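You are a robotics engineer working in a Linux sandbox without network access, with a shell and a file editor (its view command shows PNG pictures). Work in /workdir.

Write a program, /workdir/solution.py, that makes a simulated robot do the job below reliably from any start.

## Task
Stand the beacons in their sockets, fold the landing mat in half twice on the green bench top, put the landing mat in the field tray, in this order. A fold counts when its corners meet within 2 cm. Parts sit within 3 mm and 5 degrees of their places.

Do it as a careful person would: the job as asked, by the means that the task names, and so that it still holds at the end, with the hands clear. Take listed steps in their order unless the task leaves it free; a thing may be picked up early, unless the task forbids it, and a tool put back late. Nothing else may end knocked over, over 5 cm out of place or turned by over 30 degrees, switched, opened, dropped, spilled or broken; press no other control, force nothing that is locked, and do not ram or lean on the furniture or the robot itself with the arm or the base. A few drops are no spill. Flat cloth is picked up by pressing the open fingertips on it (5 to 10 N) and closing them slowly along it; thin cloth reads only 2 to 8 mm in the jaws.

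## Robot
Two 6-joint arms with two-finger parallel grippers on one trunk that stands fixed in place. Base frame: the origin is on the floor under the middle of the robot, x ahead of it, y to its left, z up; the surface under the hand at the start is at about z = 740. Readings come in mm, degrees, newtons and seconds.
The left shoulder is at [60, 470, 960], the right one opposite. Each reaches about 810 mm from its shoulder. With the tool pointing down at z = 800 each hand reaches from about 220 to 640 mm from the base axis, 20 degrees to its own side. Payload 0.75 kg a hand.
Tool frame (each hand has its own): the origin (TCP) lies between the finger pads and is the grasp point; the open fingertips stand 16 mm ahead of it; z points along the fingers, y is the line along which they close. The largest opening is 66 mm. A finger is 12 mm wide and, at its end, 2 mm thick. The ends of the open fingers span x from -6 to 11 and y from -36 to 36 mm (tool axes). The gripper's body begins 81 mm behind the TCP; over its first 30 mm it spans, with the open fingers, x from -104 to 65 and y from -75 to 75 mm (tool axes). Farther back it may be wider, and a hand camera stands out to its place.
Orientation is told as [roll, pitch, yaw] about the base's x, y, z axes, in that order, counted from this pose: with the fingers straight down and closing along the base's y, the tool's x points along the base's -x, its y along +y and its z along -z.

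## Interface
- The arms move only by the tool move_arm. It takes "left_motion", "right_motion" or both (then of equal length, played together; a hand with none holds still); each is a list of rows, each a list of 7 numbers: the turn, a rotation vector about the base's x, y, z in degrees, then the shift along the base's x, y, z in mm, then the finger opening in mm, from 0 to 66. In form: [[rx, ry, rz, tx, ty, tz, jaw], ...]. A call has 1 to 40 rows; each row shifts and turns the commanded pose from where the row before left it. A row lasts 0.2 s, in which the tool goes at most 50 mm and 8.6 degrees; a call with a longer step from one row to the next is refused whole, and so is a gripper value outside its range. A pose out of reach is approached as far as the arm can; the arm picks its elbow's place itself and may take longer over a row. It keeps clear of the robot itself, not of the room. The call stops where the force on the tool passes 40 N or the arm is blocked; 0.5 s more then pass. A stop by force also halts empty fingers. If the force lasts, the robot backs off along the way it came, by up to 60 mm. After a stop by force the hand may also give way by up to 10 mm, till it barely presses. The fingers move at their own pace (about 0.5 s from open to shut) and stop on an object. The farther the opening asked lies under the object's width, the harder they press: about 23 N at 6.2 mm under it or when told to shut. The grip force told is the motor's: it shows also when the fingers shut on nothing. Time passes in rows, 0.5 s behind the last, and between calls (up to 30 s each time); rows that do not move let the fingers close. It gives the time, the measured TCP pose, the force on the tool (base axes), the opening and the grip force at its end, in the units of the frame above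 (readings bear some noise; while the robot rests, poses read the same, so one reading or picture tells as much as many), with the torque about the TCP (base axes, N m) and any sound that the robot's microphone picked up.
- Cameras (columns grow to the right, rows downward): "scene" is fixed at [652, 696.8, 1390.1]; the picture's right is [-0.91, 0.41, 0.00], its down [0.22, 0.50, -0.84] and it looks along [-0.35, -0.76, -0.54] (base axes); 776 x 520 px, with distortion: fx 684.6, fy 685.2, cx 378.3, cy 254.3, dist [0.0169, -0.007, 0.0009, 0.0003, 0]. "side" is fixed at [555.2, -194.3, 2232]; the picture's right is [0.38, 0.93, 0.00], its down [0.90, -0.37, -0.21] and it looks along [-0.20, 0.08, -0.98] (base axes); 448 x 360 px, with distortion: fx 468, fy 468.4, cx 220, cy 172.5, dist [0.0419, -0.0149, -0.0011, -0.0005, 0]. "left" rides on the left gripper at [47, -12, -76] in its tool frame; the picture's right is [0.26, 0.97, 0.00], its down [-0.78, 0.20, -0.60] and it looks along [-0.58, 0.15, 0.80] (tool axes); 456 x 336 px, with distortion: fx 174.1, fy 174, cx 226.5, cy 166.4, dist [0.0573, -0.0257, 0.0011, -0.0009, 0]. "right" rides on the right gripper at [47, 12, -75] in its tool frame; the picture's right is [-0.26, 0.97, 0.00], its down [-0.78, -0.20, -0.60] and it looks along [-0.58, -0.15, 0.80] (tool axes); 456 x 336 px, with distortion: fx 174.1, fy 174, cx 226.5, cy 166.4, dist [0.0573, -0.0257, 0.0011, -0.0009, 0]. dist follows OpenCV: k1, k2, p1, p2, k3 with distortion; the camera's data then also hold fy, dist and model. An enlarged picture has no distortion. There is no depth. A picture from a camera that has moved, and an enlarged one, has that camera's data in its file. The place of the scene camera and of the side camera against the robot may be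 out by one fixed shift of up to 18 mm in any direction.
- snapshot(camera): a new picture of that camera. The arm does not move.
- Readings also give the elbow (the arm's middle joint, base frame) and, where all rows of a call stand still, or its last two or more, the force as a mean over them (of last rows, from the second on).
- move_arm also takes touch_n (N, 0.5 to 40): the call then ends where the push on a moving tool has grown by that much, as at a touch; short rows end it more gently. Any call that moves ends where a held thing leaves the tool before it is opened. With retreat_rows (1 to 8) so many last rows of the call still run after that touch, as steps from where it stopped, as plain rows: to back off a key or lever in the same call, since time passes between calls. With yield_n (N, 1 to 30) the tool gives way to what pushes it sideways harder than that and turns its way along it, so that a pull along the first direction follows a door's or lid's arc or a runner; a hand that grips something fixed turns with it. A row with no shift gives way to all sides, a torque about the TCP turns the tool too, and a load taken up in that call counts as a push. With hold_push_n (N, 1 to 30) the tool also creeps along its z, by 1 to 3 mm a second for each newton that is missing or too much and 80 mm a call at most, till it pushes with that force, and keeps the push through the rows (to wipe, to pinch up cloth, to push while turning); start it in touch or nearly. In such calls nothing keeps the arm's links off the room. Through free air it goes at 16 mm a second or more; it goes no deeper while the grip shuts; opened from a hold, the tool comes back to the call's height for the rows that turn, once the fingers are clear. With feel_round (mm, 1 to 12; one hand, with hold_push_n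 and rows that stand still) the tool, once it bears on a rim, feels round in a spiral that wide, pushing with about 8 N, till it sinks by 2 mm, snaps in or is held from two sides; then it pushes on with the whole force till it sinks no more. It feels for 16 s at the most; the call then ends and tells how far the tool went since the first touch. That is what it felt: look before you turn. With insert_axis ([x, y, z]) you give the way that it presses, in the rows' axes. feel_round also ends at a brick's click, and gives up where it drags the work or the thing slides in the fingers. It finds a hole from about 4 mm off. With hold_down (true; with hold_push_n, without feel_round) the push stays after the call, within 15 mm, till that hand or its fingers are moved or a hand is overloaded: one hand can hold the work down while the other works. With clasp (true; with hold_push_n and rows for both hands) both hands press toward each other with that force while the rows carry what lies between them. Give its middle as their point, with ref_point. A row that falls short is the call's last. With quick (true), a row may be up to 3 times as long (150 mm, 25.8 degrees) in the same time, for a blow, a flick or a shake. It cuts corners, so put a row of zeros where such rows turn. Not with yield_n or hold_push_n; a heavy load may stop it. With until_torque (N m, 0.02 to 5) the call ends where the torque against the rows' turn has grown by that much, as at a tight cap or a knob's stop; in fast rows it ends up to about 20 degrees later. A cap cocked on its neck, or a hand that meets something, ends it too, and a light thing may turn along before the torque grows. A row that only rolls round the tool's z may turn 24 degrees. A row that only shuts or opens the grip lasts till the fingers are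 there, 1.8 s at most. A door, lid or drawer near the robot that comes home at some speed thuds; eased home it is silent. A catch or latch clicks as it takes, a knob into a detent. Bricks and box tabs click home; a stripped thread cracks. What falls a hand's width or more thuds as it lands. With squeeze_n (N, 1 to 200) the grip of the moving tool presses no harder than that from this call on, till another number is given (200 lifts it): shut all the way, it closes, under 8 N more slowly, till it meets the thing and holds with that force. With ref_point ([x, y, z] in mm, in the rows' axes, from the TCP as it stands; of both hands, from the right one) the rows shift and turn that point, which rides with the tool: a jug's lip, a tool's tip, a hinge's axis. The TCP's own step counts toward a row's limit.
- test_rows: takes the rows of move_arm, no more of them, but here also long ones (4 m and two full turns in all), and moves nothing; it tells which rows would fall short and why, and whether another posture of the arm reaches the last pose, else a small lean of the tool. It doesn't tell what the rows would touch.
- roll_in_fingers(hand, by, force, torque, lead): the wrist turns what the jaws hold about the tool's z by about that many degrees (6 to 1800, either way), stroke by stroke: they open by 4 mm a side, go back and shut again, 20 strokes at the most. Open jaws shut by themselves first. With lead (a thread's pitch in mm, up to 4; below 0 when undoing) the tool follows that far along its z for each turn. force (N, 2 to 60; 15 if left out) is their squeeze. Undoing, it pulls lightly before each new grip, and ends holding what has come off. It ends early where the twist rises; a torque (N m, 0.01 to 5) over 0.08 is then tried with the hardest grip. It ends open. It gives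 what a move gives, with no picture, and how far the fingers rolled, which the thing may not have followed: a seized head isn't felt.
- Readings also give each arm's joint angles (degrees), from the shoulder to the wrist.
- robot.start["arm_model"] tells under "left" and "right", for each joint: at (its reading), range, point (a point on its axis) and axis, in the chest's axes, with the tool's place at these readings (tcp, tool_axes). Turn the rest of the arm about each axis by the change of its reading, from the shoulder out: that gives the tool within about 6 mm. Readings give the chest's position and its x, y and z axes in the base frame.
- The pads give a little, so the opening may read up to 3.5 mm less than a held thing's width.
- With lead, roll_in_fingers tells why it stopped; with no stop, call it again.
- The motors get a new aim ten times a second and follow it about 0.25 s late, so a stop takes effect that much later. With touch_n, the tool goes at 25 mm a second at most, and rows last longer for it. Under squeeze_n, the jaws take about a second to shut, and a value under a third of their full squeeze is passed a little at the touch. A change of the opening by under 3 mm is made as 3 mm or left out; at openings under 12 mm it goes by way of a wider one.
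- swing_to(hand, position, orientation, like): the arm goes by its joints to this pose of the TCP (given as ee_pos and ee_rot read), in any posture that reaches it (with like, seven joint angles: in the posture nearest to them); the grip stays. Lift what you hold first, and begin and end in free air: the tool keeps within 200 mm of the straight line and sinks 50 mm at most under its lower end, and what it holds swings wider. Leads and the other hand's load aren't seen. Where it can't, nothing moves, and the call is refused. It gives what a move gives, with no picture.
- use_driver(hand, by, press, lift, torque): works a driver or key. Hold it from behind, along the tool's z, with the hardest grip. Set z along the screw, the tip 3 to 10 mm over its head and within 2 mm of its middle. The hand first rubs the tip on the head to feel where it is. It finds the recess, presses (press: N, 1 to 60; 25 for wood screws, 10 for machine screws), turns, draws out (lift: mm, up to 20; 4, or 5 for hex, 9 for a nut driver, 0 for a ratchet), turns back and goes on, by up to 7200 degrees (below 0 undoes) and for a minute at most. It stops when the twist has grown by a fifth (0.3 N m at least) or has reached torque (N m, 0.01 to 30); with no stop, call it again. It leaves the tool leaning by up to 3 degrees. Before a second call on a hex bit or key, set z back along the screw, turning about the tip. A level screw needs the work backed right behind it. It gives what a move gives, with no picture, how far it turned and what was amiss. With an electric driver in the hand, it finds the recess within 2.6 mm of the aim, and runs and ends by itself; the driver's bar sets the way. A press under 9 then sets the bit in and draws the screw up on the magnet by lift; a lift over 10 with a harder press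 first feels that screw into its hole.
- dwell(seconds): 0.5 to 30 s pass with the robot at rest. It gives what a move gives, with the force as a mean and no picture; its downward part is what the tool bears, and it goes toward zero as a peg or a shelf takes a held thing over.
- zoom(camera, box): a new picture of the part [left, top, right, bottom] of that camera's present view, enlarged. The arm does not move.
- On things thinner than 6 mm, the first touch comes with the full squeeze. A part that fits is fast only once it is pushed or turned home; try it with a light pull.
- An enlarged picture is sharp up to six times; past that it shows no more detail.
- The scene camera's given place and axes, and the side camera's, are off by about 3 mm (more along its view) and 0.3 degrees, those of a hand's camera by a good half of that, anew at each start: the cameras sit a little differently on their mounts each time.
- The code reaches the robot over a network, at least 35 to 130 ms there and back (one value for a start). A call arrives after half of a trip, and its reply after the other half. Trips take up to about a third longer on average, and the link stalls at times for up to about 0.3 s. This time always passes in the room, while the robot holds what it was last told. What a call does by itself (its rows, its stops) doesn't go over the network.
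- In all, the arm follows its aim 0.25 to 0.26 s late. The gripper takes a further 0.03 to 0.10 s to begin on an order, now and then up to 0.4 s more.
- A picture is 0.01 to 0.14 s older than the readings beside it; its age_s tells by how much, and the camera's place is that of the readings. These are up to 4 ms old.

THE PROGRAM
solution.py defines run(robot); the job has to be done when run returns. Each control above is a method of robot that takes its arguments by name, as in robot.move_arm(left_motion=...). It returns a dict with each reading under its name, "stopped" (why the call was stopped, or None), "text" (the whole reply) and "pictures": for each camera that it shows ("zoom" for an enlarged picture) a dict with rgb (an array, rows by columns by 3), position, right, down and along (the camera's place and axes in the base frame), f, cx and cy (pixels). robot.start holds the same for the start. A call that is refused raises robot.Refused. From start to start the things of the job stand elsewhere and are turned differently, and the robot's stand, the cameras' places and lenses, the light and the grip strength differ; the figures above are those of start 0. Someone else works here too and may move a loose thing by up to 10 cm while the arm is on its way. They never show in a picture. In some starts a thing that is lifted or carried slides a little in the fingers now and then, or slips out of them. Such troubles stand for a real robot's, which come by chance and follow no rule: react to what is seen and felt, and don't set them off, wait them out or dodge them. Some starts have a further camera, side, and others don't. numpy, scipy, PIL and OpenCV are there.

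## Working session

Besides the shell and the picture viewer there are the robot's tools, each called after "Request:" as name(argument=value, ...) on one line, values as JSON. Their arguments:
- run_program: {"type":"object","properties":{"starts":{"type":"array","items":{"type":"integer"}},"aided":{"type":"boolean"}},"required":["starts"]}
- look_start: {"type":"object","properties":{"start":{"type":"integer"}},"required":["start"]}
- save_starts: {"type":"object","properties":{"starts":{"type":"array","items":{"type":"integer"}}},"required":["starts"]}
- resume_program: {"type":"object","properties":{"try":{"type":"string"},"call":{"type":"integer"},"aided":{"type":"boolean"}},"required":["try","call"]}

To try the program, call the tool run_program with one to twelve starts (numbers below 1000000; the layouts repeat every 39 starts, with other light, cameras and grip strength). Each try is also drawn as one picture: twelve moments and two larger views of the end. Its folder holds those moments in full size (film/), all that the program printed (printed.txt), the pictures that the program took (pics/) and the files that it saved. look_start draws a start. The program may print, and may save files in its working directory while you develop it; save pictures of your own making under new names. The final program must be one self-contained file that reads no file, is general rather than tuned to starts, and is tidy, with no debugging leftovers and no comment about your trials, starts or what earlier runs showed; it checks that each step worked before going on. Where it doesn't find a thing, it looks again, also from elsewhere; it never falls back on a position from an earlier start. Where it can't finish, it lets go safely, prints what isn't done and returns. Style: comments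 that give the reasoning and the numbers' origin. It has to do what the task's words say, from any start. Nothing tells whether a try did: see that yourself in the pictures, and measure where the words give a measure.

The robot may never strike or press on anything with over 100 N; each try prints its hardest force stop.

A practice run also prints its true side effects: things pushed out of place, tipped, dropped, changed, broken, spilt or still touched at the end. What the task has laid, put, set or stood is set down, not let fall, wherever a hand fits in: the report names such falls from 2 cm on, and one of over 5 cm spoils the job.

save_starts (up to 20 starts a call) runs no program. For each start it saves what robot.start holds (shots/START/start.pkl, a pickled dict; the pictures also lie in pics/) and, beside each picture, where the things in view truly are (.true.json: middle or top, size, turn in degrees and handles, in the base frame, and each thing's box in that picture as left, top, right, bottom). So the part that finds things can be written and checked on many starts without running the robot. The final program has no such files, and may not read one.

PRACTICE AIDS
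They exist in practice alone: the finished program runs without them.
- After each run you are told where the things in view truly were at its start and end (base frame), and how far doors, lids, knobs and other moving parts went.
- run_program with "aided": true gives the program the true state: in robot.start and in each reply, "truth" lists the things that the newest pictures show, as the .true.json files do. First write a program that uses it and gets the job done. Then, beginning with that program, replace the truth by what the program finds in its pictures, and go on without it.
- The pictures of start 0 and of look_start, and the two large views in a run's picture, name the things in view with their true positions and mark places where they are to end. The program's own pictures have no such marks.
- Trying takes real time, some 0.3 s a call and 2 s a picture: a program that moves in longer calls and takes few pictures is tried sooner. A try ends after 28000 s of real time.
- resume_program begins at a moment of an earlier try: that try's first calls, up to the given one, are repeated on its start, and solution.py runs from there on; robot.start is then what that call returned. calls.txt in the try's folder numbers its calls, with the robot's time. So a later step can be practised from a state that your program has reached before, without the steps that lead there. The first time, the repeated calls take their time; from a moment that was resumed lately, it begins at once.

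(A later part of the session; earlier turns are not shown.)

```bash
cd /workdir && cat src/60_fold.py
```

```text
# ---------------------------------------------------------------- steps 2 and 3: the mat

OPEN_EDGE = 318.0      # x of the strip's open edge: a hand that leans there clears the robot's stand
MIDLINE = 60.0         # y of the strip's middle: both hands can reach its right end


def on_outline(mat, point, outward):
    """Where the line from a point leaves the mat."""
    d = mat.outline - point
    return point + np.max(d[np.abs(d @ left_of(outward)) < 3] @ outward) * outward


class Folding:
    """Spreads the mat, folds it twice and takes it to the tray. The mat lies rumpled, with a
    corner turned over, so it is first hung up by its near edge and laid down flat."""

    def __init__(self, rig, room):
        self.rig, self.room = rig, room
        self.pincher = Pincher(rig, room)

    def look(self, *region):
        self.rig.park()
        mat = self.room.look_at_mat(*region)
        if mat.outline is None:
            raise Trouble("the mat was not found")
        return mat

    def move(self, poses, **options):
        """Carry the mat through a list of poses of both hands."""
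        self.rig.follow({side: [pose[side] for pose in poses] for side in poses[0]}, again=2, **options)
        self.check(poses[0])

    def check(self, sides):
        if any(self.rig.opening(side) < CLOTH for side in sides):
            raise Trouble("the mat slipped out of the fingers")

    # ---- spreading

    @staticmethod
    def near_holds(mat):
        corners = sorted(sorted(mat.corners(), key=lambda c: c.tip[0])[:2], key=lambda c: -c.tip[1])
        return {side: Hold(c.tip, way(heading_of(c.inward) - 45 * OUTWARD[side]),
                           way(heading_of(c.inward) + 45 * OUTWARD[side]), jaws={'left': 54.0, 'right': 44.0}[side], outside={'left': 4.0, 'right': -6.0}[side]).within_reach(side)
                for side, c in zip(SIDES, corners)}

    def draw_clear(self, mat, holds, lack):
        """Draw the mat away from the robot's stand by a fingertip on its far side; pushing it
        would crease it."""
        rig = self.rig
        far = sorted(sorted(mat.corners(), key=lambda c: c.tip[0])[2:], key=lambda c: -c.tip[1])
        point = far[0].tip + 85 * unit(far[1].tip - far[0].tip) + 26 * unit(holds["left"].tip - far[0].tip)
        pull = unit(sum(max(lack[side], 0) * unit(point - holds[side].tip) for side in SIDES))
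        pull = at_height(pull * (max(lack.values()) + 22) / pull[0], 0)
        point = at_height(point, BENCH + 1)
        pose = tips_at(point, reaching("left", point + pull, tool_axes(heading_of(point - SHOULDER["left"]))).R)
        rig.go({"left": pose.shifted(100 * UP)}, step=48.0, jaws={"left": 14})
        rig.hand_view("left", self.room.marks)
        for height in (45, 16):
            rig.go({"left": pose.shifted(height * UP)})
        rig.hold_still(["left"], 10, hold_push_n=4, insert_axis=DOWN)
        rig.go({"left": rig.pose("left").shifted(pull)}, step=10.0, hold_push_n=4, insert_axis=DOWN)
        rig.rise(["left"], 80, 30.0)
        say('PREDRAG', rnd(list(lack.values())), rnd(point), rnd(pull))  #DEV

    def take_near_edge(self):
        for _ in range(4):
            mat = self.look()
            holds = self.near_holds(mat)
            lack = {side: 9 - stand_clearance(hold.pose()) for side, hold in holds.items()}
            if max(lack.values()) < 0:
                return self.pincher.take(holds)
            self.draw_clear(mat, holds, lack)
        raise Trouble("the mat lies too close to the robot")

    @staticmethod
    def abreast(span, y, x, height):
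        """Both hands side by side, `span` apart, as they hold the mat's full width."""
        return {side: reaching(side, np.array([x, y + out * span / 2, BENCH + height]), tool_axes(-90 * out))
                for side, out in OUTWARD.items()}

    def carry(self, span, y, points, step):
        self.move([self.abreast(span, y, *point) for point in points], step=step)

    def spread(self, span):
        """Hang the mat up, far out, and draw it toward the robot so that it lands edge first."""
        rig = self.rig
        self.move([{side: rig.pose(side).shifted([30, 0, 130]) for side in SIDES}], step=30.0)
        self.move([self.abreast(span - 20, 60, 420, 290), self.abreast(span - 10, 10, 490, 365), self.abreast(span, 10, 590, 355)], step=30.0)
        rig.hold_still(SIDES, 5)
        self.carry(span, 10, ((487, 275), (390, 210), (290, 125)), 25.0)

    # ---- folding

    def let_go(self, jaws):
        self.rig.set_jaws(dict.fromkeys(SIDES, jaws))
        self.rig.rise(SIDES, 90, 20.0)

    def fold_once(self):
        rig = self.rig
        holds = self.take_near_edge()
        span = MAT - sum(hold.inset for hold in holds.values()) - 3
        self.spread(span)
        dev_state(rig, 'LAID')  #DEV
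        self.move([self.abreast(span, 10, 255, 240), self.abreast(span, 30, 235, 345), self.abreast(span, MIDLINE, 228, 340)], step=20.0)
        rig.hold_still(SIDES, 7)
        dev_state(rig, 'HANG1')  #DEV
        self.carry(span, MIDLINE, ((331, 260), (428, 195), (505, 135), (OPEN_EDGE + 249, 118)), 25.0)
        dev_state(rig, 'HALF', (230, -160), (420, 280))  #DEV
        targets = {side: np.array([OPEN_EDGE, MIDLINE + out * (MAT / 2 - 5)]) for side, out in OUTWARD.items()}
        tabs = {side: hold.inset for side, hold in holds.items()}
        half = (MAT - holds["left"].bite) / 2

        def over(back, height):
            edge = targets["left"] - targets["right"]
            along, extra = unit(edge), max(0.0, norm(edge) - sum(tabs.values()) - span - 3) / 2
            return {side: reaching(side, at_height(targets[side] - out * (tabs[side] + extra) * along - back * left_of(along), BENCH + height),
                                   tool_axes(heading_of(-out * along))) for side, out in OUTWARD.items()}

        def arc(angle):
            forward, height = (half - 14) * way(angle)
            return half - forward, height

        for points, radius in (((arc(100), arc(80)), 80), ((arc(50),), 45), (((40, 58),), 22)):
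            self.move([over(*point) for point in points], step=22.0)
            for side, out in OUTWARD.items():
                tip = corner_near(rig.hand_view(side)[0], targets[side], np.array([-1.0, out]), radius)
                targets[side] = targets[side] if tip is None else tip
                say('AIM', side, tip is not None, rnd(targets[side]), 'nearest true', rnd(min(own()[:, :2] - targets[side], key=norm)))  #DEV
        self.move([over(12, 30)], step=18.0)
        self.move([over(6, 13)])
        rig.settle(over(6, 8), within=2.5, degrees=2, tries=2)
        dev_state(rig, 'BEFORE', hands=['right'])  #DEV
        self.let_go(12)

    def fold_again(self, strip):
        rig = self.rig
        corners = sorted((c.tip for c in strip.corners()), key=lambda p: p[1])
        (pair, crease), far_end = sorted(corners[:2], key=lambda p: p[0]), corners[2:]
        lengthwise = unit(sum(far_end) - crease - pair)
        across = -left_of(lengthwise)
        if DEV['far'] == 'end':
            hold, lag = Hold(crease, across, lengthwise, -15.0, jaws=48.0, outside=3.0), 36.0
        else:
            hold, lag = Hold(crease, lengthwise, -across, 11.0, jaws=32.0, tilt=0.0, outside=6.0), 0.0
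        hold = hold.within_reach("right")
        rig.go({"left": tips_at(at_height(pair + 190 * lengthwise, BENCH + 150), tool_axes(-15, 20)), "right": hold.pose(130)}, step=48.0, jaws={"left": 60.0})
        rig.hand_view("left", self.room.marks)
        rig.go({"left": rig.pose("left").shifted([0, 50, 60])})
        say('F2 holds', rnd([pair, crease]), hold.lean, 'true', rnd(own()[1:3]))  #DEV
        hold = self.pincher.take({"right": hold}, level=DEV['far'] == 'end')["right"]
        dev_state(rig, 'EASED', pair - [50, 60], pair + [170, 140], hands=['left']); say('  rel', rnd(own()[1:3] + [0, 0, 740] - rig.tips('right')))  #DEV
        start = rig.tips("right")[:2]
        for height in (50, 90, 140, 190):
            if height <= DEV['high']:
                point = at_height(start + (height - 38) * lengthwise - 0.05 * height * across, BENCH + height)
                self.move([{"right": reaching("right", point, tool_axes(heading_of(hold.along)), True)}], step=15.0)
                dev_state(rig, 'UP%d' % height, pair - [50, 20], pair + [170, 200], hands=['left']); say('  rel', rnd(own()[1:3] + [0, 0, 740] - rig.tips('right')))  #DEV

        def grasp(lean, back=0.0):
            corner = own()[1:3].mean(0) + BENCH * UP
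            R = tool_axes(0, lean)
            edge = unit(rig.tips("right") - corner)
            point = corner + 16 * edge + 13 * unit(R[:, 2] - R[:, 2] @ edge * edge)
            return reaching("left", point, R, True).shifted(-back * R[:, 2])

        def margin(lean):
            return min(*(gap_between(grasp(lean, back), rig.pose("right")) - 14 for back in (0, 60)), stand_clearance(grasp(lean, 60)), 5)

        lean = max(range(12, 45, 4), key=margin)
        say('  lean', lean, 'margin', rnd(margin(lean)), 'spare', rnd(reach_to_spare('left', grasp(lean))))  #DEV
        rig.follow({"left": [grasp(lean, 70).shifted([0, 60, 10]), grasp(lean, 70)]}, step=30.0)
        dev_state(rig, 'OVER70', hands=['left'])  #DEV
        rig.go({"left": grasp(lean, 35)}, step=20.0)
        dev_state(rig, 'OVER35', hands=['left'])  #DEV
        goal = {"left": grasp(lean)}
        rig.go(goal, step=12.0)
        rig.settle(goal, within=3, degrees=3, tries=2)
        dev_state(rig, 'ASTRIDE', pair - [50, 20], pair + [170, 200], hands=['left']); say('  tool', rnd((own()[1:3] + [0, 0, 740] - rig.tips('left')) @ rig.pose('left').R))  #DEV
        rig.play({"left": [(np.zeros(3), np.zeros(3), jaw) for jaw in (48, 36, 24, 12, 0, 0)]})
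        dev_state(rig, 'GRASPED', pair - [50, 20], pair + [170, 200], hands=['left']); say('  jaws', rig.opening('left'), 'tool', rnd((own()[1:3] + [0, 0, 740] - rig.tips('left')) @ rig.pose('left').R))  #DEV
        self.check(SIDES)
        edge = norm(crease - pair) - (15 if DEV['far'] == 'end' else 26)
        width = np.sqrt((edge - 16) ** 2 - lag ** 2)

        def both(point, height, behind=0.0):
            points = {"left": point, "right": point + width * across + behind * lengthwise}
            axes = {"left": tool_axes(heading_of(across), max(lean, 30)), "right": tool_axes(heading_of(hold.along))}
            return {side: reaching(side, at_height(points[side], BENCH + height), axes[side], True) for side in SIDES}

        drawn = pair + 15 * across - (pair[1] + 170) * lengthwise
        self.move([both((rig.tips("left")[:2] + drawn) / 2, 150, lag), both(drawn, 165, lag)], step=20.0)
        dev_state(rig, 'DRAWN', drawn - [60, 40], drawn + [200, 320], hands=['left']); say('  tool', rnd((own()[1:3] + [0, 0, 740] - rig.tips('left')) @ rig.pose('left').R))  #DEV
        width = edge - 16
        target = own()[[0, 3], :2].mean(0)
        tab = 15.0

        def over(back, height, behind=0.0):
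            return both(target + tab * across - back * lengthwise, height, behind)

        self.move([over(190, 158, lag / 2), over(140, 152, lag / 3), over(70, 112)], step=22.0)
        dev_state(rig, 'ARC', hands=['left'])  #DEV
        target = own()[[0, 3], :2].mean(0)
        self.move([over(34, 62), over(18, 40)], step=18.0)
        low = {"left": over(14, 30)["left"], "right": over(14, DEV['drop'], 4.0)["right"]}
        rig.settle(low, within=4, degrees=3, tries=2)
        dev_state(rig, 'LOW', hands=['left', 'right']); say('  off', rnd([rig.pose(s).p - low[s].p for s in SIDES]))  #DEV
        rig.set_jaws({"right": 16})
        rig.rise(["right"], 80, 20.0)
        rig.go({"right": Pose(np.array([400.0, -330.0, 950.0]), tool_axes(0))}, step=48.0)
        R = turn(-DEV['pitch'] * at_height(across, 0)) @ tool_axes(heading_of(across), 16)
        self.move([{"left": tips_at(at_height(target + tab * across - 14 * lengthwise, BENCH + 28), R)}], step=18.0)
        dev_state(rig, 'UPRIGHT', target - [60, 200], target + [200, 60], hands=['left']); say('  rel', rnd(own()[1:3] + [0, 0, 740] - rig.tips('left')))  #DEV
        target, tab = own()[[0, 3], :2].mean(0), np.clip((rig.tips("left")[:2] - own()[1:3, :2].mean(0)) @ across, -10, 30)
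        place = {"left": tips_at(at_height(target + tab * across - 7 * lengthwise, BENCH + 11), R)}
        self.move([place])
        rig.settle(place, within=2.5, degrees=3, tries=2)
        dev_state(rig, 'PLACED', hands=['left']); say('  rel', rnd(own() + [0, 0, 740] - rig.tips('left')))  #DEV
        rig.set_jaws({"left": 12})
        rig.go({"left": rig.pose("left").shifted(-45 * R[:, 2])}, step=12.0)
        rig.rise(["left"], 90, 20.0)

    def squeeze(self, tip, inward, jaws, floor=BENCH, sides=SIDES):
        """With the outer finger on a corner that stands out, shut the fingers."""
        rig = self.rig
        options = [(side, Hold(tip + jaws / 2 * inward, sense * left_of(inward), inward, 0.0, jaws=jaws, tilt=0.0, floor=floor, on_edge=False).within_reach(side))
                   for side in sides for sense in (1, -1) if sense * left_of(inward) @ unit(tip - SHOULDER[side][:2]) > -0.3]
        side, hold = min(options, key=lambda o: abs(o[1].lean) + 20 * max(0, 18 - reach_to_spare(o[0], o[1].pose())))
        self.pincher.press(self.pincher.come_down({side: hold}))
        brief(rig, 'DOWN %s %s %.0f off %s tilt %.1f T %.2f' % (side, rnd(inward, 2), jaws, rnd(rig.tips(side)[:2] - hold.edge), np.degrees(np.arcsin(rig.pose(side).R[:, 2] @ at_height(inward, 0))), np.array(rig.readings[side + "_torque"]) @ hold.axis), side)  #DEV
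        rig.play({side: [(np.zeros(3), np.zeros(3), jaw) for jaw in (*np.arange(jaws - 4, 13, -4), 0, 0)]},
                 hold_push_n=PUSH, insert_axis=DOWN)
        brief(rig, 'SHUT %.1f' % rig.opening(side), side)  #DEV
        rig.rise([side], floor - BENCH + 9, 10.0)
        rig.set_jaws({side: 14})
        rig.rise([side], 70, 20.0)
        self.room.forget_mat()

    # ---- into the tray

    def stow(self, packet):
        """Taken by its last crease, the packet trails with its layers in place."""
        rig, room = self.rig, self.room
        corners = sorted((c.tip for c in packet.corners()), key=lambda p: p[1])
        near, far = sorted(corners[:2], key=lambda p: p[0])
        along = way(np.clip(heading_of(far - near), -25, 25))
        inward = left_of(along)
        depth = (np.mean(corners[2:], 0) - (near + far) / 2) @ inward
        room.look_at_tray()
        self.pincher.take({"right": Hold((near + far) / 2, along, inward, 0.0, jaws=DEV['stow'], tilt=3.5 * (DEV['stow'] > 50), outside=6.0).within_reach("right")}, level=DEV['stow'] > 50)
        tray, start = room.tray, rig.tips("right")[:2] - room.tray.middle
        start = np.array([start @ tray.ahead, start @ left_of(tray.ahead)])
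        end = np.array([12.0, -(depth / 2 + 12)])

        def at(left, height):
            ahead = np.interp(left, (end[1], start[1]), (end[0], start[0]))
            return {"right": tips_at(at_height(tray.middle + ahead * tray.ahead + left * left_of(tray.ahead), BENCH + height),
                                     tool_axes(heading_of(tray.ahead)))}

        dev_state(rig, 'SPINE'); report('S0=')  #DEV
        rig.rise(["right"], 22)
        self.move([at(min(235, start[1] - 10), 26), at(150, 54), at(0, 54), at(end[1] + 15, 36)], step=15.0)
        rig.settle(at(end[1], 16), within=3, degrees=2)
        rig.set_jaws({"right": 20})
        rig.rise(["right"], 90, 20.0)
```

```bash
cd /workdir && tail -25 solution.py | head -5
```

```text
        rig.set_jaws({"right": 20})
        rig.rise(["right"], 90, 20.0)


STARTS = [1, 17, 3, 6, 7, 20, 11, 14, 16, 19, 24, 33]
```

Request:
run_program(starts=[1,17,3,6,7,20,11,14,16,19,24,33], aided=true)

```text
start 1: the program ran to its end; ended at 215 s after 229 calls; force stops 0; side effects: landing mat is still touched; picture: runs/039_start1/film.png
truly, at the start (base frame, mm): landing beacon middle [468.0, -121.0, 769.0], turned 71.0 degrees; landing beacon middle [392.0, -150.0, 769.0], turned -169.0 degrees; landing beacon middle [476.0, -273.0, 769.0], turned -33.0 degrees; landing mat middle [494.0, 86.0, 746.0], its own corners [[301.0, 219.0, 740.0], [343.0, -115.0, 753.0], [621.0, 99.0, 741.0], [659.0, 259.0, 740.0]], 81% lying open; green bench top top [548.0, -120.0, 740.0], turned -90.0 degrees; field tray top [426.0, -445.0, 744.0], turned -90.0 degrees; field tray middle [399.0, -445.0, 754.0], turned -90.0 degrees
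truly, at the end (base frame, mm): landing beacon middle [274.0, -376.0, 773.0], turned 72.0 degrees; landing beacon middle [275.0, -448.0, 773.0], turned -169.0 degrees; landing beacon middle [275.0, -520.0, 773.0], turned -47.0 degrees; landing mat middle [421.0, -2.0, 761.0], its own corners [[372.0, 156.0, 746.0], [447.0, -141.0, 765.0], [397.0, -174.0, 740.0], [366.0, 153.0, 740.0]], 34% lying open; green bench top top [548.0, -120.0, 740.0], turned -90.0 degrees; field tray top [427.0, -448.0, 744.0], turned -90.0 degrees; field tray middle [400.0, -448.0, 754.0], turned -90.0 degrees
Trying again: the beacon is not in the fingers
GAVE UP the mat slipped out of the fingers

start 17: the program ran to its end; ended at 223 s after 224 calls; force stops 0; side effects: landing mat is still touched; picture: runs/039_start17/film.png
truly, at the start (base frame, mm): landing beacon middle [424.0, -99.0, 769.0], turned 54.0 degrees; landing beacon middle [465.0, -223.0, 769.0], turned 15.0 degrees; landing beacon middle [271.0, -117.0, 769.0], turned -71.0 degrees; landing mat middle [494.0, 101.0, 746.0], its own corners [[324.0, 262.0, 740.0], [314.0, -74.0, 753.0], [621.0, 95.0, 741.0], [683.0, 245.0, 740.0]], 81% lying open; green bench top top [548.0, -120.0, 740.0], turned -90.0 degrees; field tray top [426.0, -445.0, 744.0], turned -90.0 degrees; field tray middle [399.0, -445.0, 754.0], turned -90.0 degrees
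truly, at the end (base frame, mm): landing beacon middle [273.0, -374.0, 773.0], turned 53.0 degrees; landing beacon middle [272.0, -518.0, 773.0], turned 15.0 degrees; landing beacon middle [272.0, -445.0, 773.0], turned -70.0 degrees; landing mat middle [414.0, 42.0, 763.0], its own corners [[332.0, 198.0, 743.0], [451.0, -101.0, 748.0], [438.0, -116.0, 740.0], [339.0, 186.0, 740.0]], 33% lying open; green bench top top [548.0, -120.0, 740.0], turned -90.0 degrees; field tray top [425.0, -445.0, 744.0], turned -90.0 degrees; field tray middle [398.0, -445.0, 754.0], turned -90.0 degrees
GAVE UP the mat slipped out of the fingers

start 3: the program ran to its end; ended at 220 s after 234 calls; force stops 1, the hardest at 40 N; side effects: landing mat is still touched; picture: runs/039_start3/film.png
truly, at the start (base frame, mm): landing beacon middle [329.0, -92.0, 770.0], turned -7.0 degrees; landing beacon middle [402.0, -257.0, 769.0], turned 87.0 degrees; landing beacon middle [287.0, -202.0, 769.0], turned 90.0 degrees; landing mat middle [461.0, 110.0, 746.0], its own corners [[249.0, 216.0, 740.0], [343.0, -113.0, 740.0], [581.0, 135.0, 741.0], [598.0, 306.0, 740.0]], 84% lying open; green bench top top [548.0, -120.0, 740.0], turned -90.0 degrees; field tray top [426.0, -445.0, 744.0], turned -90.0 degrees; field tray middle [399.0, -445.0, 754.0], turned -90.0 degrees
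truly, at the end (base frame, mm): landing beacon middle [274.0, -374.0, 773.0], turned -7.0 degrees; landing beacon middle [273.0, -518.0, 773.0], turned 82.0 degrees; landing beacon middle [273.0, -445.0, 773.0], turned 89.0 degrees; landing mat middle [411.0, 52.0, 780.0], its own corners [[353.0, 202.0, 744.0], [442.0, -81.0, 829.0], [449.0, -86.0, 826.0], [343.0, 181.0, 752.0]], 28% lying open; green bench top top [548.0, -120.0, 740.0], turned -90.0 degrees; field tray top [426.0, -445.0, 744.0], turned -90.0 degrees
GAVE UP the mat slipped out of the fingers

start 6: the program ran to its end; ended at 268 s after 264 calls; force stops 0; side effects: landing mat is still touched; picture: runs/039_start6/film.png
truly, at the start (base frame, mm): landing beacon middle [551.0, -129.0, 769.0], turned 43.0 degrees; landing beacon middle [634.0, -231.0, 769.0], turned -40.0 degrees; landing beacon middle [537.0, -257.0, 769.0], turned 158.0 degrees; landing mat middle [409.0, 155.0, 746.0], its own corners [[208.0, 274.0, 740.0], [273.0, -57.0, 751.0], [534.0, 176.0, 741.0], [562.0, 339.0, 740.0]], 82% lying open; green bench top top [548.0, -120.0, 740.0], turned -90.0 degrees; field tray top [426.0, -445.0, 744.0], turned -90.0 degrees; field tray middle [399.0, -445.0, 754.0], turned -90.0 degrees
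truly, at the end (base frame, mm): landing beacon middle [272.0, -383.0, 773.0], turned 45.0 degrees; landing beacon middle [274.0, -455.0, 773.0], turned -53.0 degrees; landing beacon middle [276.0, -529.0, 773.0], turned 162.0 degrees; landing mat middle [447.0, 64.0, 769.0], its own corners [[362.0, 186.0, 763.0], [451.0, -55.0, 781.0], [499.0, -26.0, 761.0], [372.0, 186.0, 752.0]], 28% lying open; green bench top top [548.0, -120.0, 740.0], turned -90.0 degrees; field tray top [427.0, -452.0, 744.0], turned -88.0 degrees
GAVE UP the mat slipped out of the fingers

start 7: the program ran to its end; ended at 211 s after 219 calls; force stops 1, the hardest at 40 N; side effects: landing mat is still touched; picture: runs/039_start7/film.png
truly, at the start (base frame, mm): landing beacon middle [272.0, -239.0, 769.0], turned 27.0 degrees; landing beacon middle [366.0, -99.0, 769.0], turned -70.0 degrees; landing beacon middle [423.0, -178.0, 769.0], turned 81.0 degrees; landing mat middle [480.0, 147.0, 746.0], its own corners [[300.0, 297.0, 740.0], [312.0, -40.0, 753.0], [608.0, 149.0, 741.0], [660.0, 304.0, 740.0]], 81% lying open; green bench top top [548.0, -120.0, 740.0], turned -90.0 degrees; field tray top [426.0, -445.0, 744.0], turned -90.0 degrees; field tray middle [399.0, -445.0, 754.0], turned -90.0 degrees
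truly, at the end (base frame, mm): landing beacon middle [273.0, -517.0, 773.0], turned 15.0 degrees; landing beacon middle [272.0, -372.0, 773.0], turned -71.0 degrees; landing beacon middle [272.0, -445.0, 773.0], turned 78.0 degrees; landing mat middle [396.0, 56.0, 798.0], its own corners [[369.0, 164.0, 757.0], [390.0, -65.0, 866.0], [395.0, -76.0, 865.0], [391.0, 155.0, 740.0]], 22% lying open; green bench top top [548.0, -120.0, 740.0], turned -90.0 degrees; field tray top [425.0, -445.0, 744.0], turned -90.0 degrees
GAVE UP the mat slipped out of the fingers

start 20: the program ran to its end; ended at 219 s after 252 calls; force stops 0; side effects: landing mat is still touched; picture: runs/039_start20/film.png
truly, at the start (base frame, mm): landing beacon middle [581.0, -246.0, 769.0], turned 111.0 degrees; landing beacon middle [480.0, -294.0, 769.0], turned 92.0 degrees; landing beacon middle [421.0, -218.0, 769.0], turned 106.0 degrees; landing mat middle [477.0, 102.0, 746.0], its own corners [[311.0, 267.0, 740.0], [294.0, -69.0, 752.0], [604.0, 93.0, 741.0], [670.0, 243.0, 740.0]], 82% lying open; green bench top top [548.0, -170.0, 740.0], turned -90.0 degrees; field tray top [426.0, -495.0, 744.0], turned -90.0 degrees; field tray middle [399.0, -495.0, 754.0], turned -90.0 degrees
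truly, at the end (base frame, mm): landing beacon middle [276.0, -417.0, 773.0], turned 111.0 degrees; landing beacon middle [277.0, -560.0, 773.0], turned 93.0 degrees; landing beacon middle [277.0, -489.0, 773.0], turned 101.0 degrees; landing mat middle [400.0, 77.0, 784.0], its own corners [[273.0, 191.0, 743.0], [482.0, -7.0, 786.0], [497.0, -4.0, 792.0], [306.0, 193.0, 740.0]], 27% lying open; green bench top top [548.0, -170.0, 740.0], turned -90.0 degrees; field tray top [430.0, -489.0, 744.0], turned -90.0 degrees
GAVE UP the mat slipped out of the fingers

start 11: the program ran to its end; ended at 191 s after 208 calls; force stops 0; side effects: landing mat is still touched; picture: runs/039_start11/film.png
truly, at the start (base frame, mm): landing beacon middle [335.0, -239.0, 769.0], turned 69.0 degrees; landing beacon middle [434.0, -226.0, 769.0], turned 67.0 degrees; landing beacon middle [502.0, -154.0, 769.0], turned 67.0 degrees; landing mat middle [448.0, 129.0, 746.0], its own corners [[281.0, 293.0, 740.0], [266.0, -44.0, 751.0], [574.0, 120.0, 741.0], [640.0, 271.0, 740.0]], 82% lying open; green bench top top [548.0, -120.0, 740.0], turned -90.0 degrees; field tray top [426.0, -445.0, 744.0], turned -90.0 degrees; field tray middle [399.0, -445.0, 754.0], turned -90.0 degrees
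truly, at the end (base frame, mm): landing beacon middle [274.0, -515.0, 773.0], turned 69.0 degrees; landing beacon middle [274.0, -443.0, 773.0], turned 68.0 degrees; landing beacon middle [274.0, -371.0, 773.0], turned 67.0 degrees; landing mat middle [392.0, 35.0, 763.0], its own corners [[308.0, 181.0, 746.0], [412.0, -124.0, 781.0], [421.0, -115.0, 741.0], [307.0, 166.0, 742.0]], 34% lying open; green bench top top [548.0, -120.0, 740.0], turned -90.0 degrees; field tray top [427.0, -444.0, 744.0], turned -90.0 degrees; field tray middle [400.0, -444.0, 754.0], turned -90.0 degrees
GAVE UP the mat slipped out of the fingers

start 14: the program ran to its end; ended at 187 s after 201 calls; force stops 0; side effects: landing mat is still touched; picture: runs/039_start14/film.png
truly, at the start (base frame, mm): landing beacon middle [407.0, -307.0, 769.0], turned -122.0 degrees; landing beacon middle [339.0, -234.0, 769.0], turned -28.0 degrees; landing beacon middle [316.0, -157.0, 769.0], turned 126.0 degrees; landing mat middle [469.0, 65.0, 746.0], its own corners [[307.0, 235.0, 740.0], [281.0, -102.0, 751.0], [596.0, 51.0, 741.0], [665.0, 204.0, 740.0]], 82% lying open; green bench top top [548.0, -170.0, 740.0], turned -90.0 degrees; field tray top [426.0, -495.0, 744.0], turned -90.0 degrees; field tray middle [399.0, -495.0, 754.0], turned -90.0 degrees
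truly, at the end (base frame, mm): landing beacon middle [276.0, -569.0, 773.0], turned -122.0 degrees; landing beacon middle [275.0, -497.0, 773.0], turned -13.0 degrees; landing beacon middle [274.0, -425.0, 773.0], turned 127.0 degrees; landing mat middle [427.0, 9.0, 760.0], its own corners [[322.0, 146.0, 744.0], [423.0, -164.0, 762.0], [437.0, -171.0, 746.0], [330.0, 145.0, 740.0]], 34% lying open; green bench top top [548.0, -170.0, 740.0], turned -90.0 degrees; field tray top [428.0, -496.0, 744.0], turned -90.0 degrees; field tray middle [401.0, -496.0, 754.0], turned -90.0 degrees
GAVE UP the mat slipped out of the fingers

start 16: the program ran to its end; ended at 234 s after 256 calls; force stops 0; side effects: none; picture: runs/039_start16/film.png
truly, at the start (base frame, mm): landing beacon middle [328.0, -244.0, 769.0], turned -168.0 degrees; landing beacon middle [367.0, -95.0, 769.0], turned 20.0 degrees; landing beacon middle [492.0, -114.0, 769.0], turned 45.0 degrees; landing mat middle [456.0, 183.0, 746.0], its own corners [[251.0, 296.0, 740.0], [327.0, -33.0, 752.0], [581.0, 209.0, 741.0], [603.0, 371.0, 740.0]], 82% lying open; green bench top top [548.0, -120.0, 740.0], turned -90.0 degrees; field tray top [426.0, -445.0, 744.0], turned -90.0 degrees; field tray middle [399.0, -445.0, 754.0], turned -90.0 degrees
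truly, at the end (base frame, mm): landing beacon middle [274.0, -520.0, 773.0], turned -167.0 degrees; landing beacon middle [273.0, -447.0, 773.0], turned 17.0 degrees; landing beacon middle [274.0, -375.0, 773.0], turned 46.0 degrees; landing mat middle [451.0, 1.0, 752.0], its own corners [[359.0, 71.0, 744.0], [462.0, -41.0, 771.0], [452.0, -70.0, 772.0], [371.0, 45.0, 740.0]], 21% lying open; green bench top top [548.0, -120.0, 740.0], turned -90.0 degrees; field tray top [427.0, -447.0, 744.0], turned -90.0 degrees; field tray middle [400.0, -447.0, 754.0], turned -90.0 degrees
GAVE UP fold 2

start 19: the program ran to its end; ended at 356 s after 335 calls; force stops 0; side effects: landing mat is still touched; picture: runs/039_start19/film.png
truly, at the start (base frame, mm): landing beacon middle [316.0, -177.0, 769.0], turned -125.0 degrees; landing beacon middle [485.0, -252.0, 769.0], turned 173.0 degrees; landing beacon middle [488.0, -166.0, 769.0], turned -165.0 degrees; landing mat middle [478.0, 93.0, 746.0], its own corners [[282.0, 221.0, 740.0], [333.0, -113.0, 753.0], [604.0, 109.0, 741.0], [638.0, 269.0, 740.0]], 81% lying open; green bench top top [548.0, -120.0, 740.0], turned -90.0 degrees; field tray top [426.0, -445.0, 744.0], turned -90.0 degrees; field tray middle [399.0, -445.0, 754.0], turned -90.0 degrees
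truly, at the end (base frame, mm): landing beacon middle [289.0, -518.0, 773.0], turned 165.0 degrees; landing beacon middle [292.0, -446.0, 773.0], turned 104.0 degrees; landing beacon middle [293.0, -375.0, 773.0], turned -167.0 degrees; landing mat middle [396.0, 53.0, 769.0], its own corners [[304.0, 198.0, 748.0], [447.0, -81.0, 766.0], [457.0, -90.0, 772.0], [310.0, 189.0, 742.0]], 30% lying open; green bench top top [548.0, -120.0, 740.0], turned -90.0 degrees; field tray top [444.0, -450.0, 744.0], turned -92.0 degrees; field tray middle [417.0, -450.0, 754.0], turned -92.0 degrees
Trying again: the beacon is not in the fingers
Trying again: the beacon is not in the fingers
GAVE UP the mat slipped out of the fingers

start 24: the program ran to its end; ended at 277 s after 271 calls; force stops 0; side effects: landing mat is still touched; picture: runs/039_start24/film.png
truly, at the start (base frame, mm): landing beacon middle [364.0, -251.0, 769.0], turned 166.0 degrees; landing beacon middle [421.0, -139.0, 769.0], turned 14.0 degrees; landing beacon middle [504.0, -220.0, 769.0], turned 31.0 degrees; landing mat middle [472.0, 88.0, 746.0], its own corners [[341.0, 282.0, 740.0], [258.0, -44.0, 752.0], [594.0, 55.0, 741.0], [688.0, 189.0, 740.0]], 81% lying open; green bench top top [548.0, -120.0, 740.0], turned -90.0 degrees; field tray top [426.0, -445.0, 744.0], turned -90.0 degrees; field tray middle [399.0, -445.0, 754.0], turned -90.0 degrees
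truly, at the end (base frame, mm): landing beacon middle [273.0, -517.0, 773.0], turned 168.0 degrees; landing beacon middle [273.0, -373.0, 773.0], turned 15.0 degrees; landing beacon middle [274.0, -444.0, 773.0], turned 31.0 degrees; landing mat middle [454.0, 80.0, 829.0], its own corners [[373.0, 151.0, 751.0], [420.0, 33.0, 928.0], [472.0, 1.0, 935.0], [359.0, 124.0, 744.0]], 18% lying open; green bench top top [548.0, -120.0, 740.0], turned -90.0 degrees; field tray top [426.0, -445.0, 744.0], turned -90.0 degrees
GAVE UP the mat slipped out of the fingers

start 33: the program ran to its end; ended at 274 s after 263 calls; force stops 1, the hardest at 65 N; side effects: landing mat is still touched; picture: runs/039_start33/film.png
truly, at the start (base frame, mm): landing beacon middle [564.0, -150.0, 769.0], turned -107.0 degrees; landing beacon middle [364.0, -136.0, 769.0], turned 24.0 degrees; landing beacon middle [494.0, -253.0, 769.0], turned 145.0 degrees; landing mat middle [409.0, 142.0, 746.0], its own corners [[268.0, 329.0, 740.0], [203.0, -2.0, 751.0], [533.0, 114.0, 741.0], [620.0, 254.0, 740.0]], 81% lying open; green bench top top [548.0, -120.0, 740.0], turned -90.0 degrees; field tray top [426.0, -445.0, 744.0], turned -90.0 degrees; field tray middle [399.0, -445.0, 754.0], turned -90.0 degrees
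truly, at the end (base frame, mm): landing beacon middle [274.0, -372.0, 773.0], turned -105.0 degrees; landing beacon middle [273.0, -444.0, 773.0], turned 24.0 degrees; landing beacon middle [273.0, -516.0, 773.0], turned 145.0 degrees; landing mat middle [404.0, 62.0, 785.0], its own corners [[282.0, 169.0, 740.0], [467.0, 17.0, 820.0], [495.0, 23.0, 817.0], [324.0, 180.0, 740.0]], 26% lying open; green bench top top [548.0, -120.0, 740.0], turned -90.0 degrees; field tray top [426.0, -445.0, 744.0], turned -90.0 degrees
GAVE UP the mat slipped out of the fingers
```

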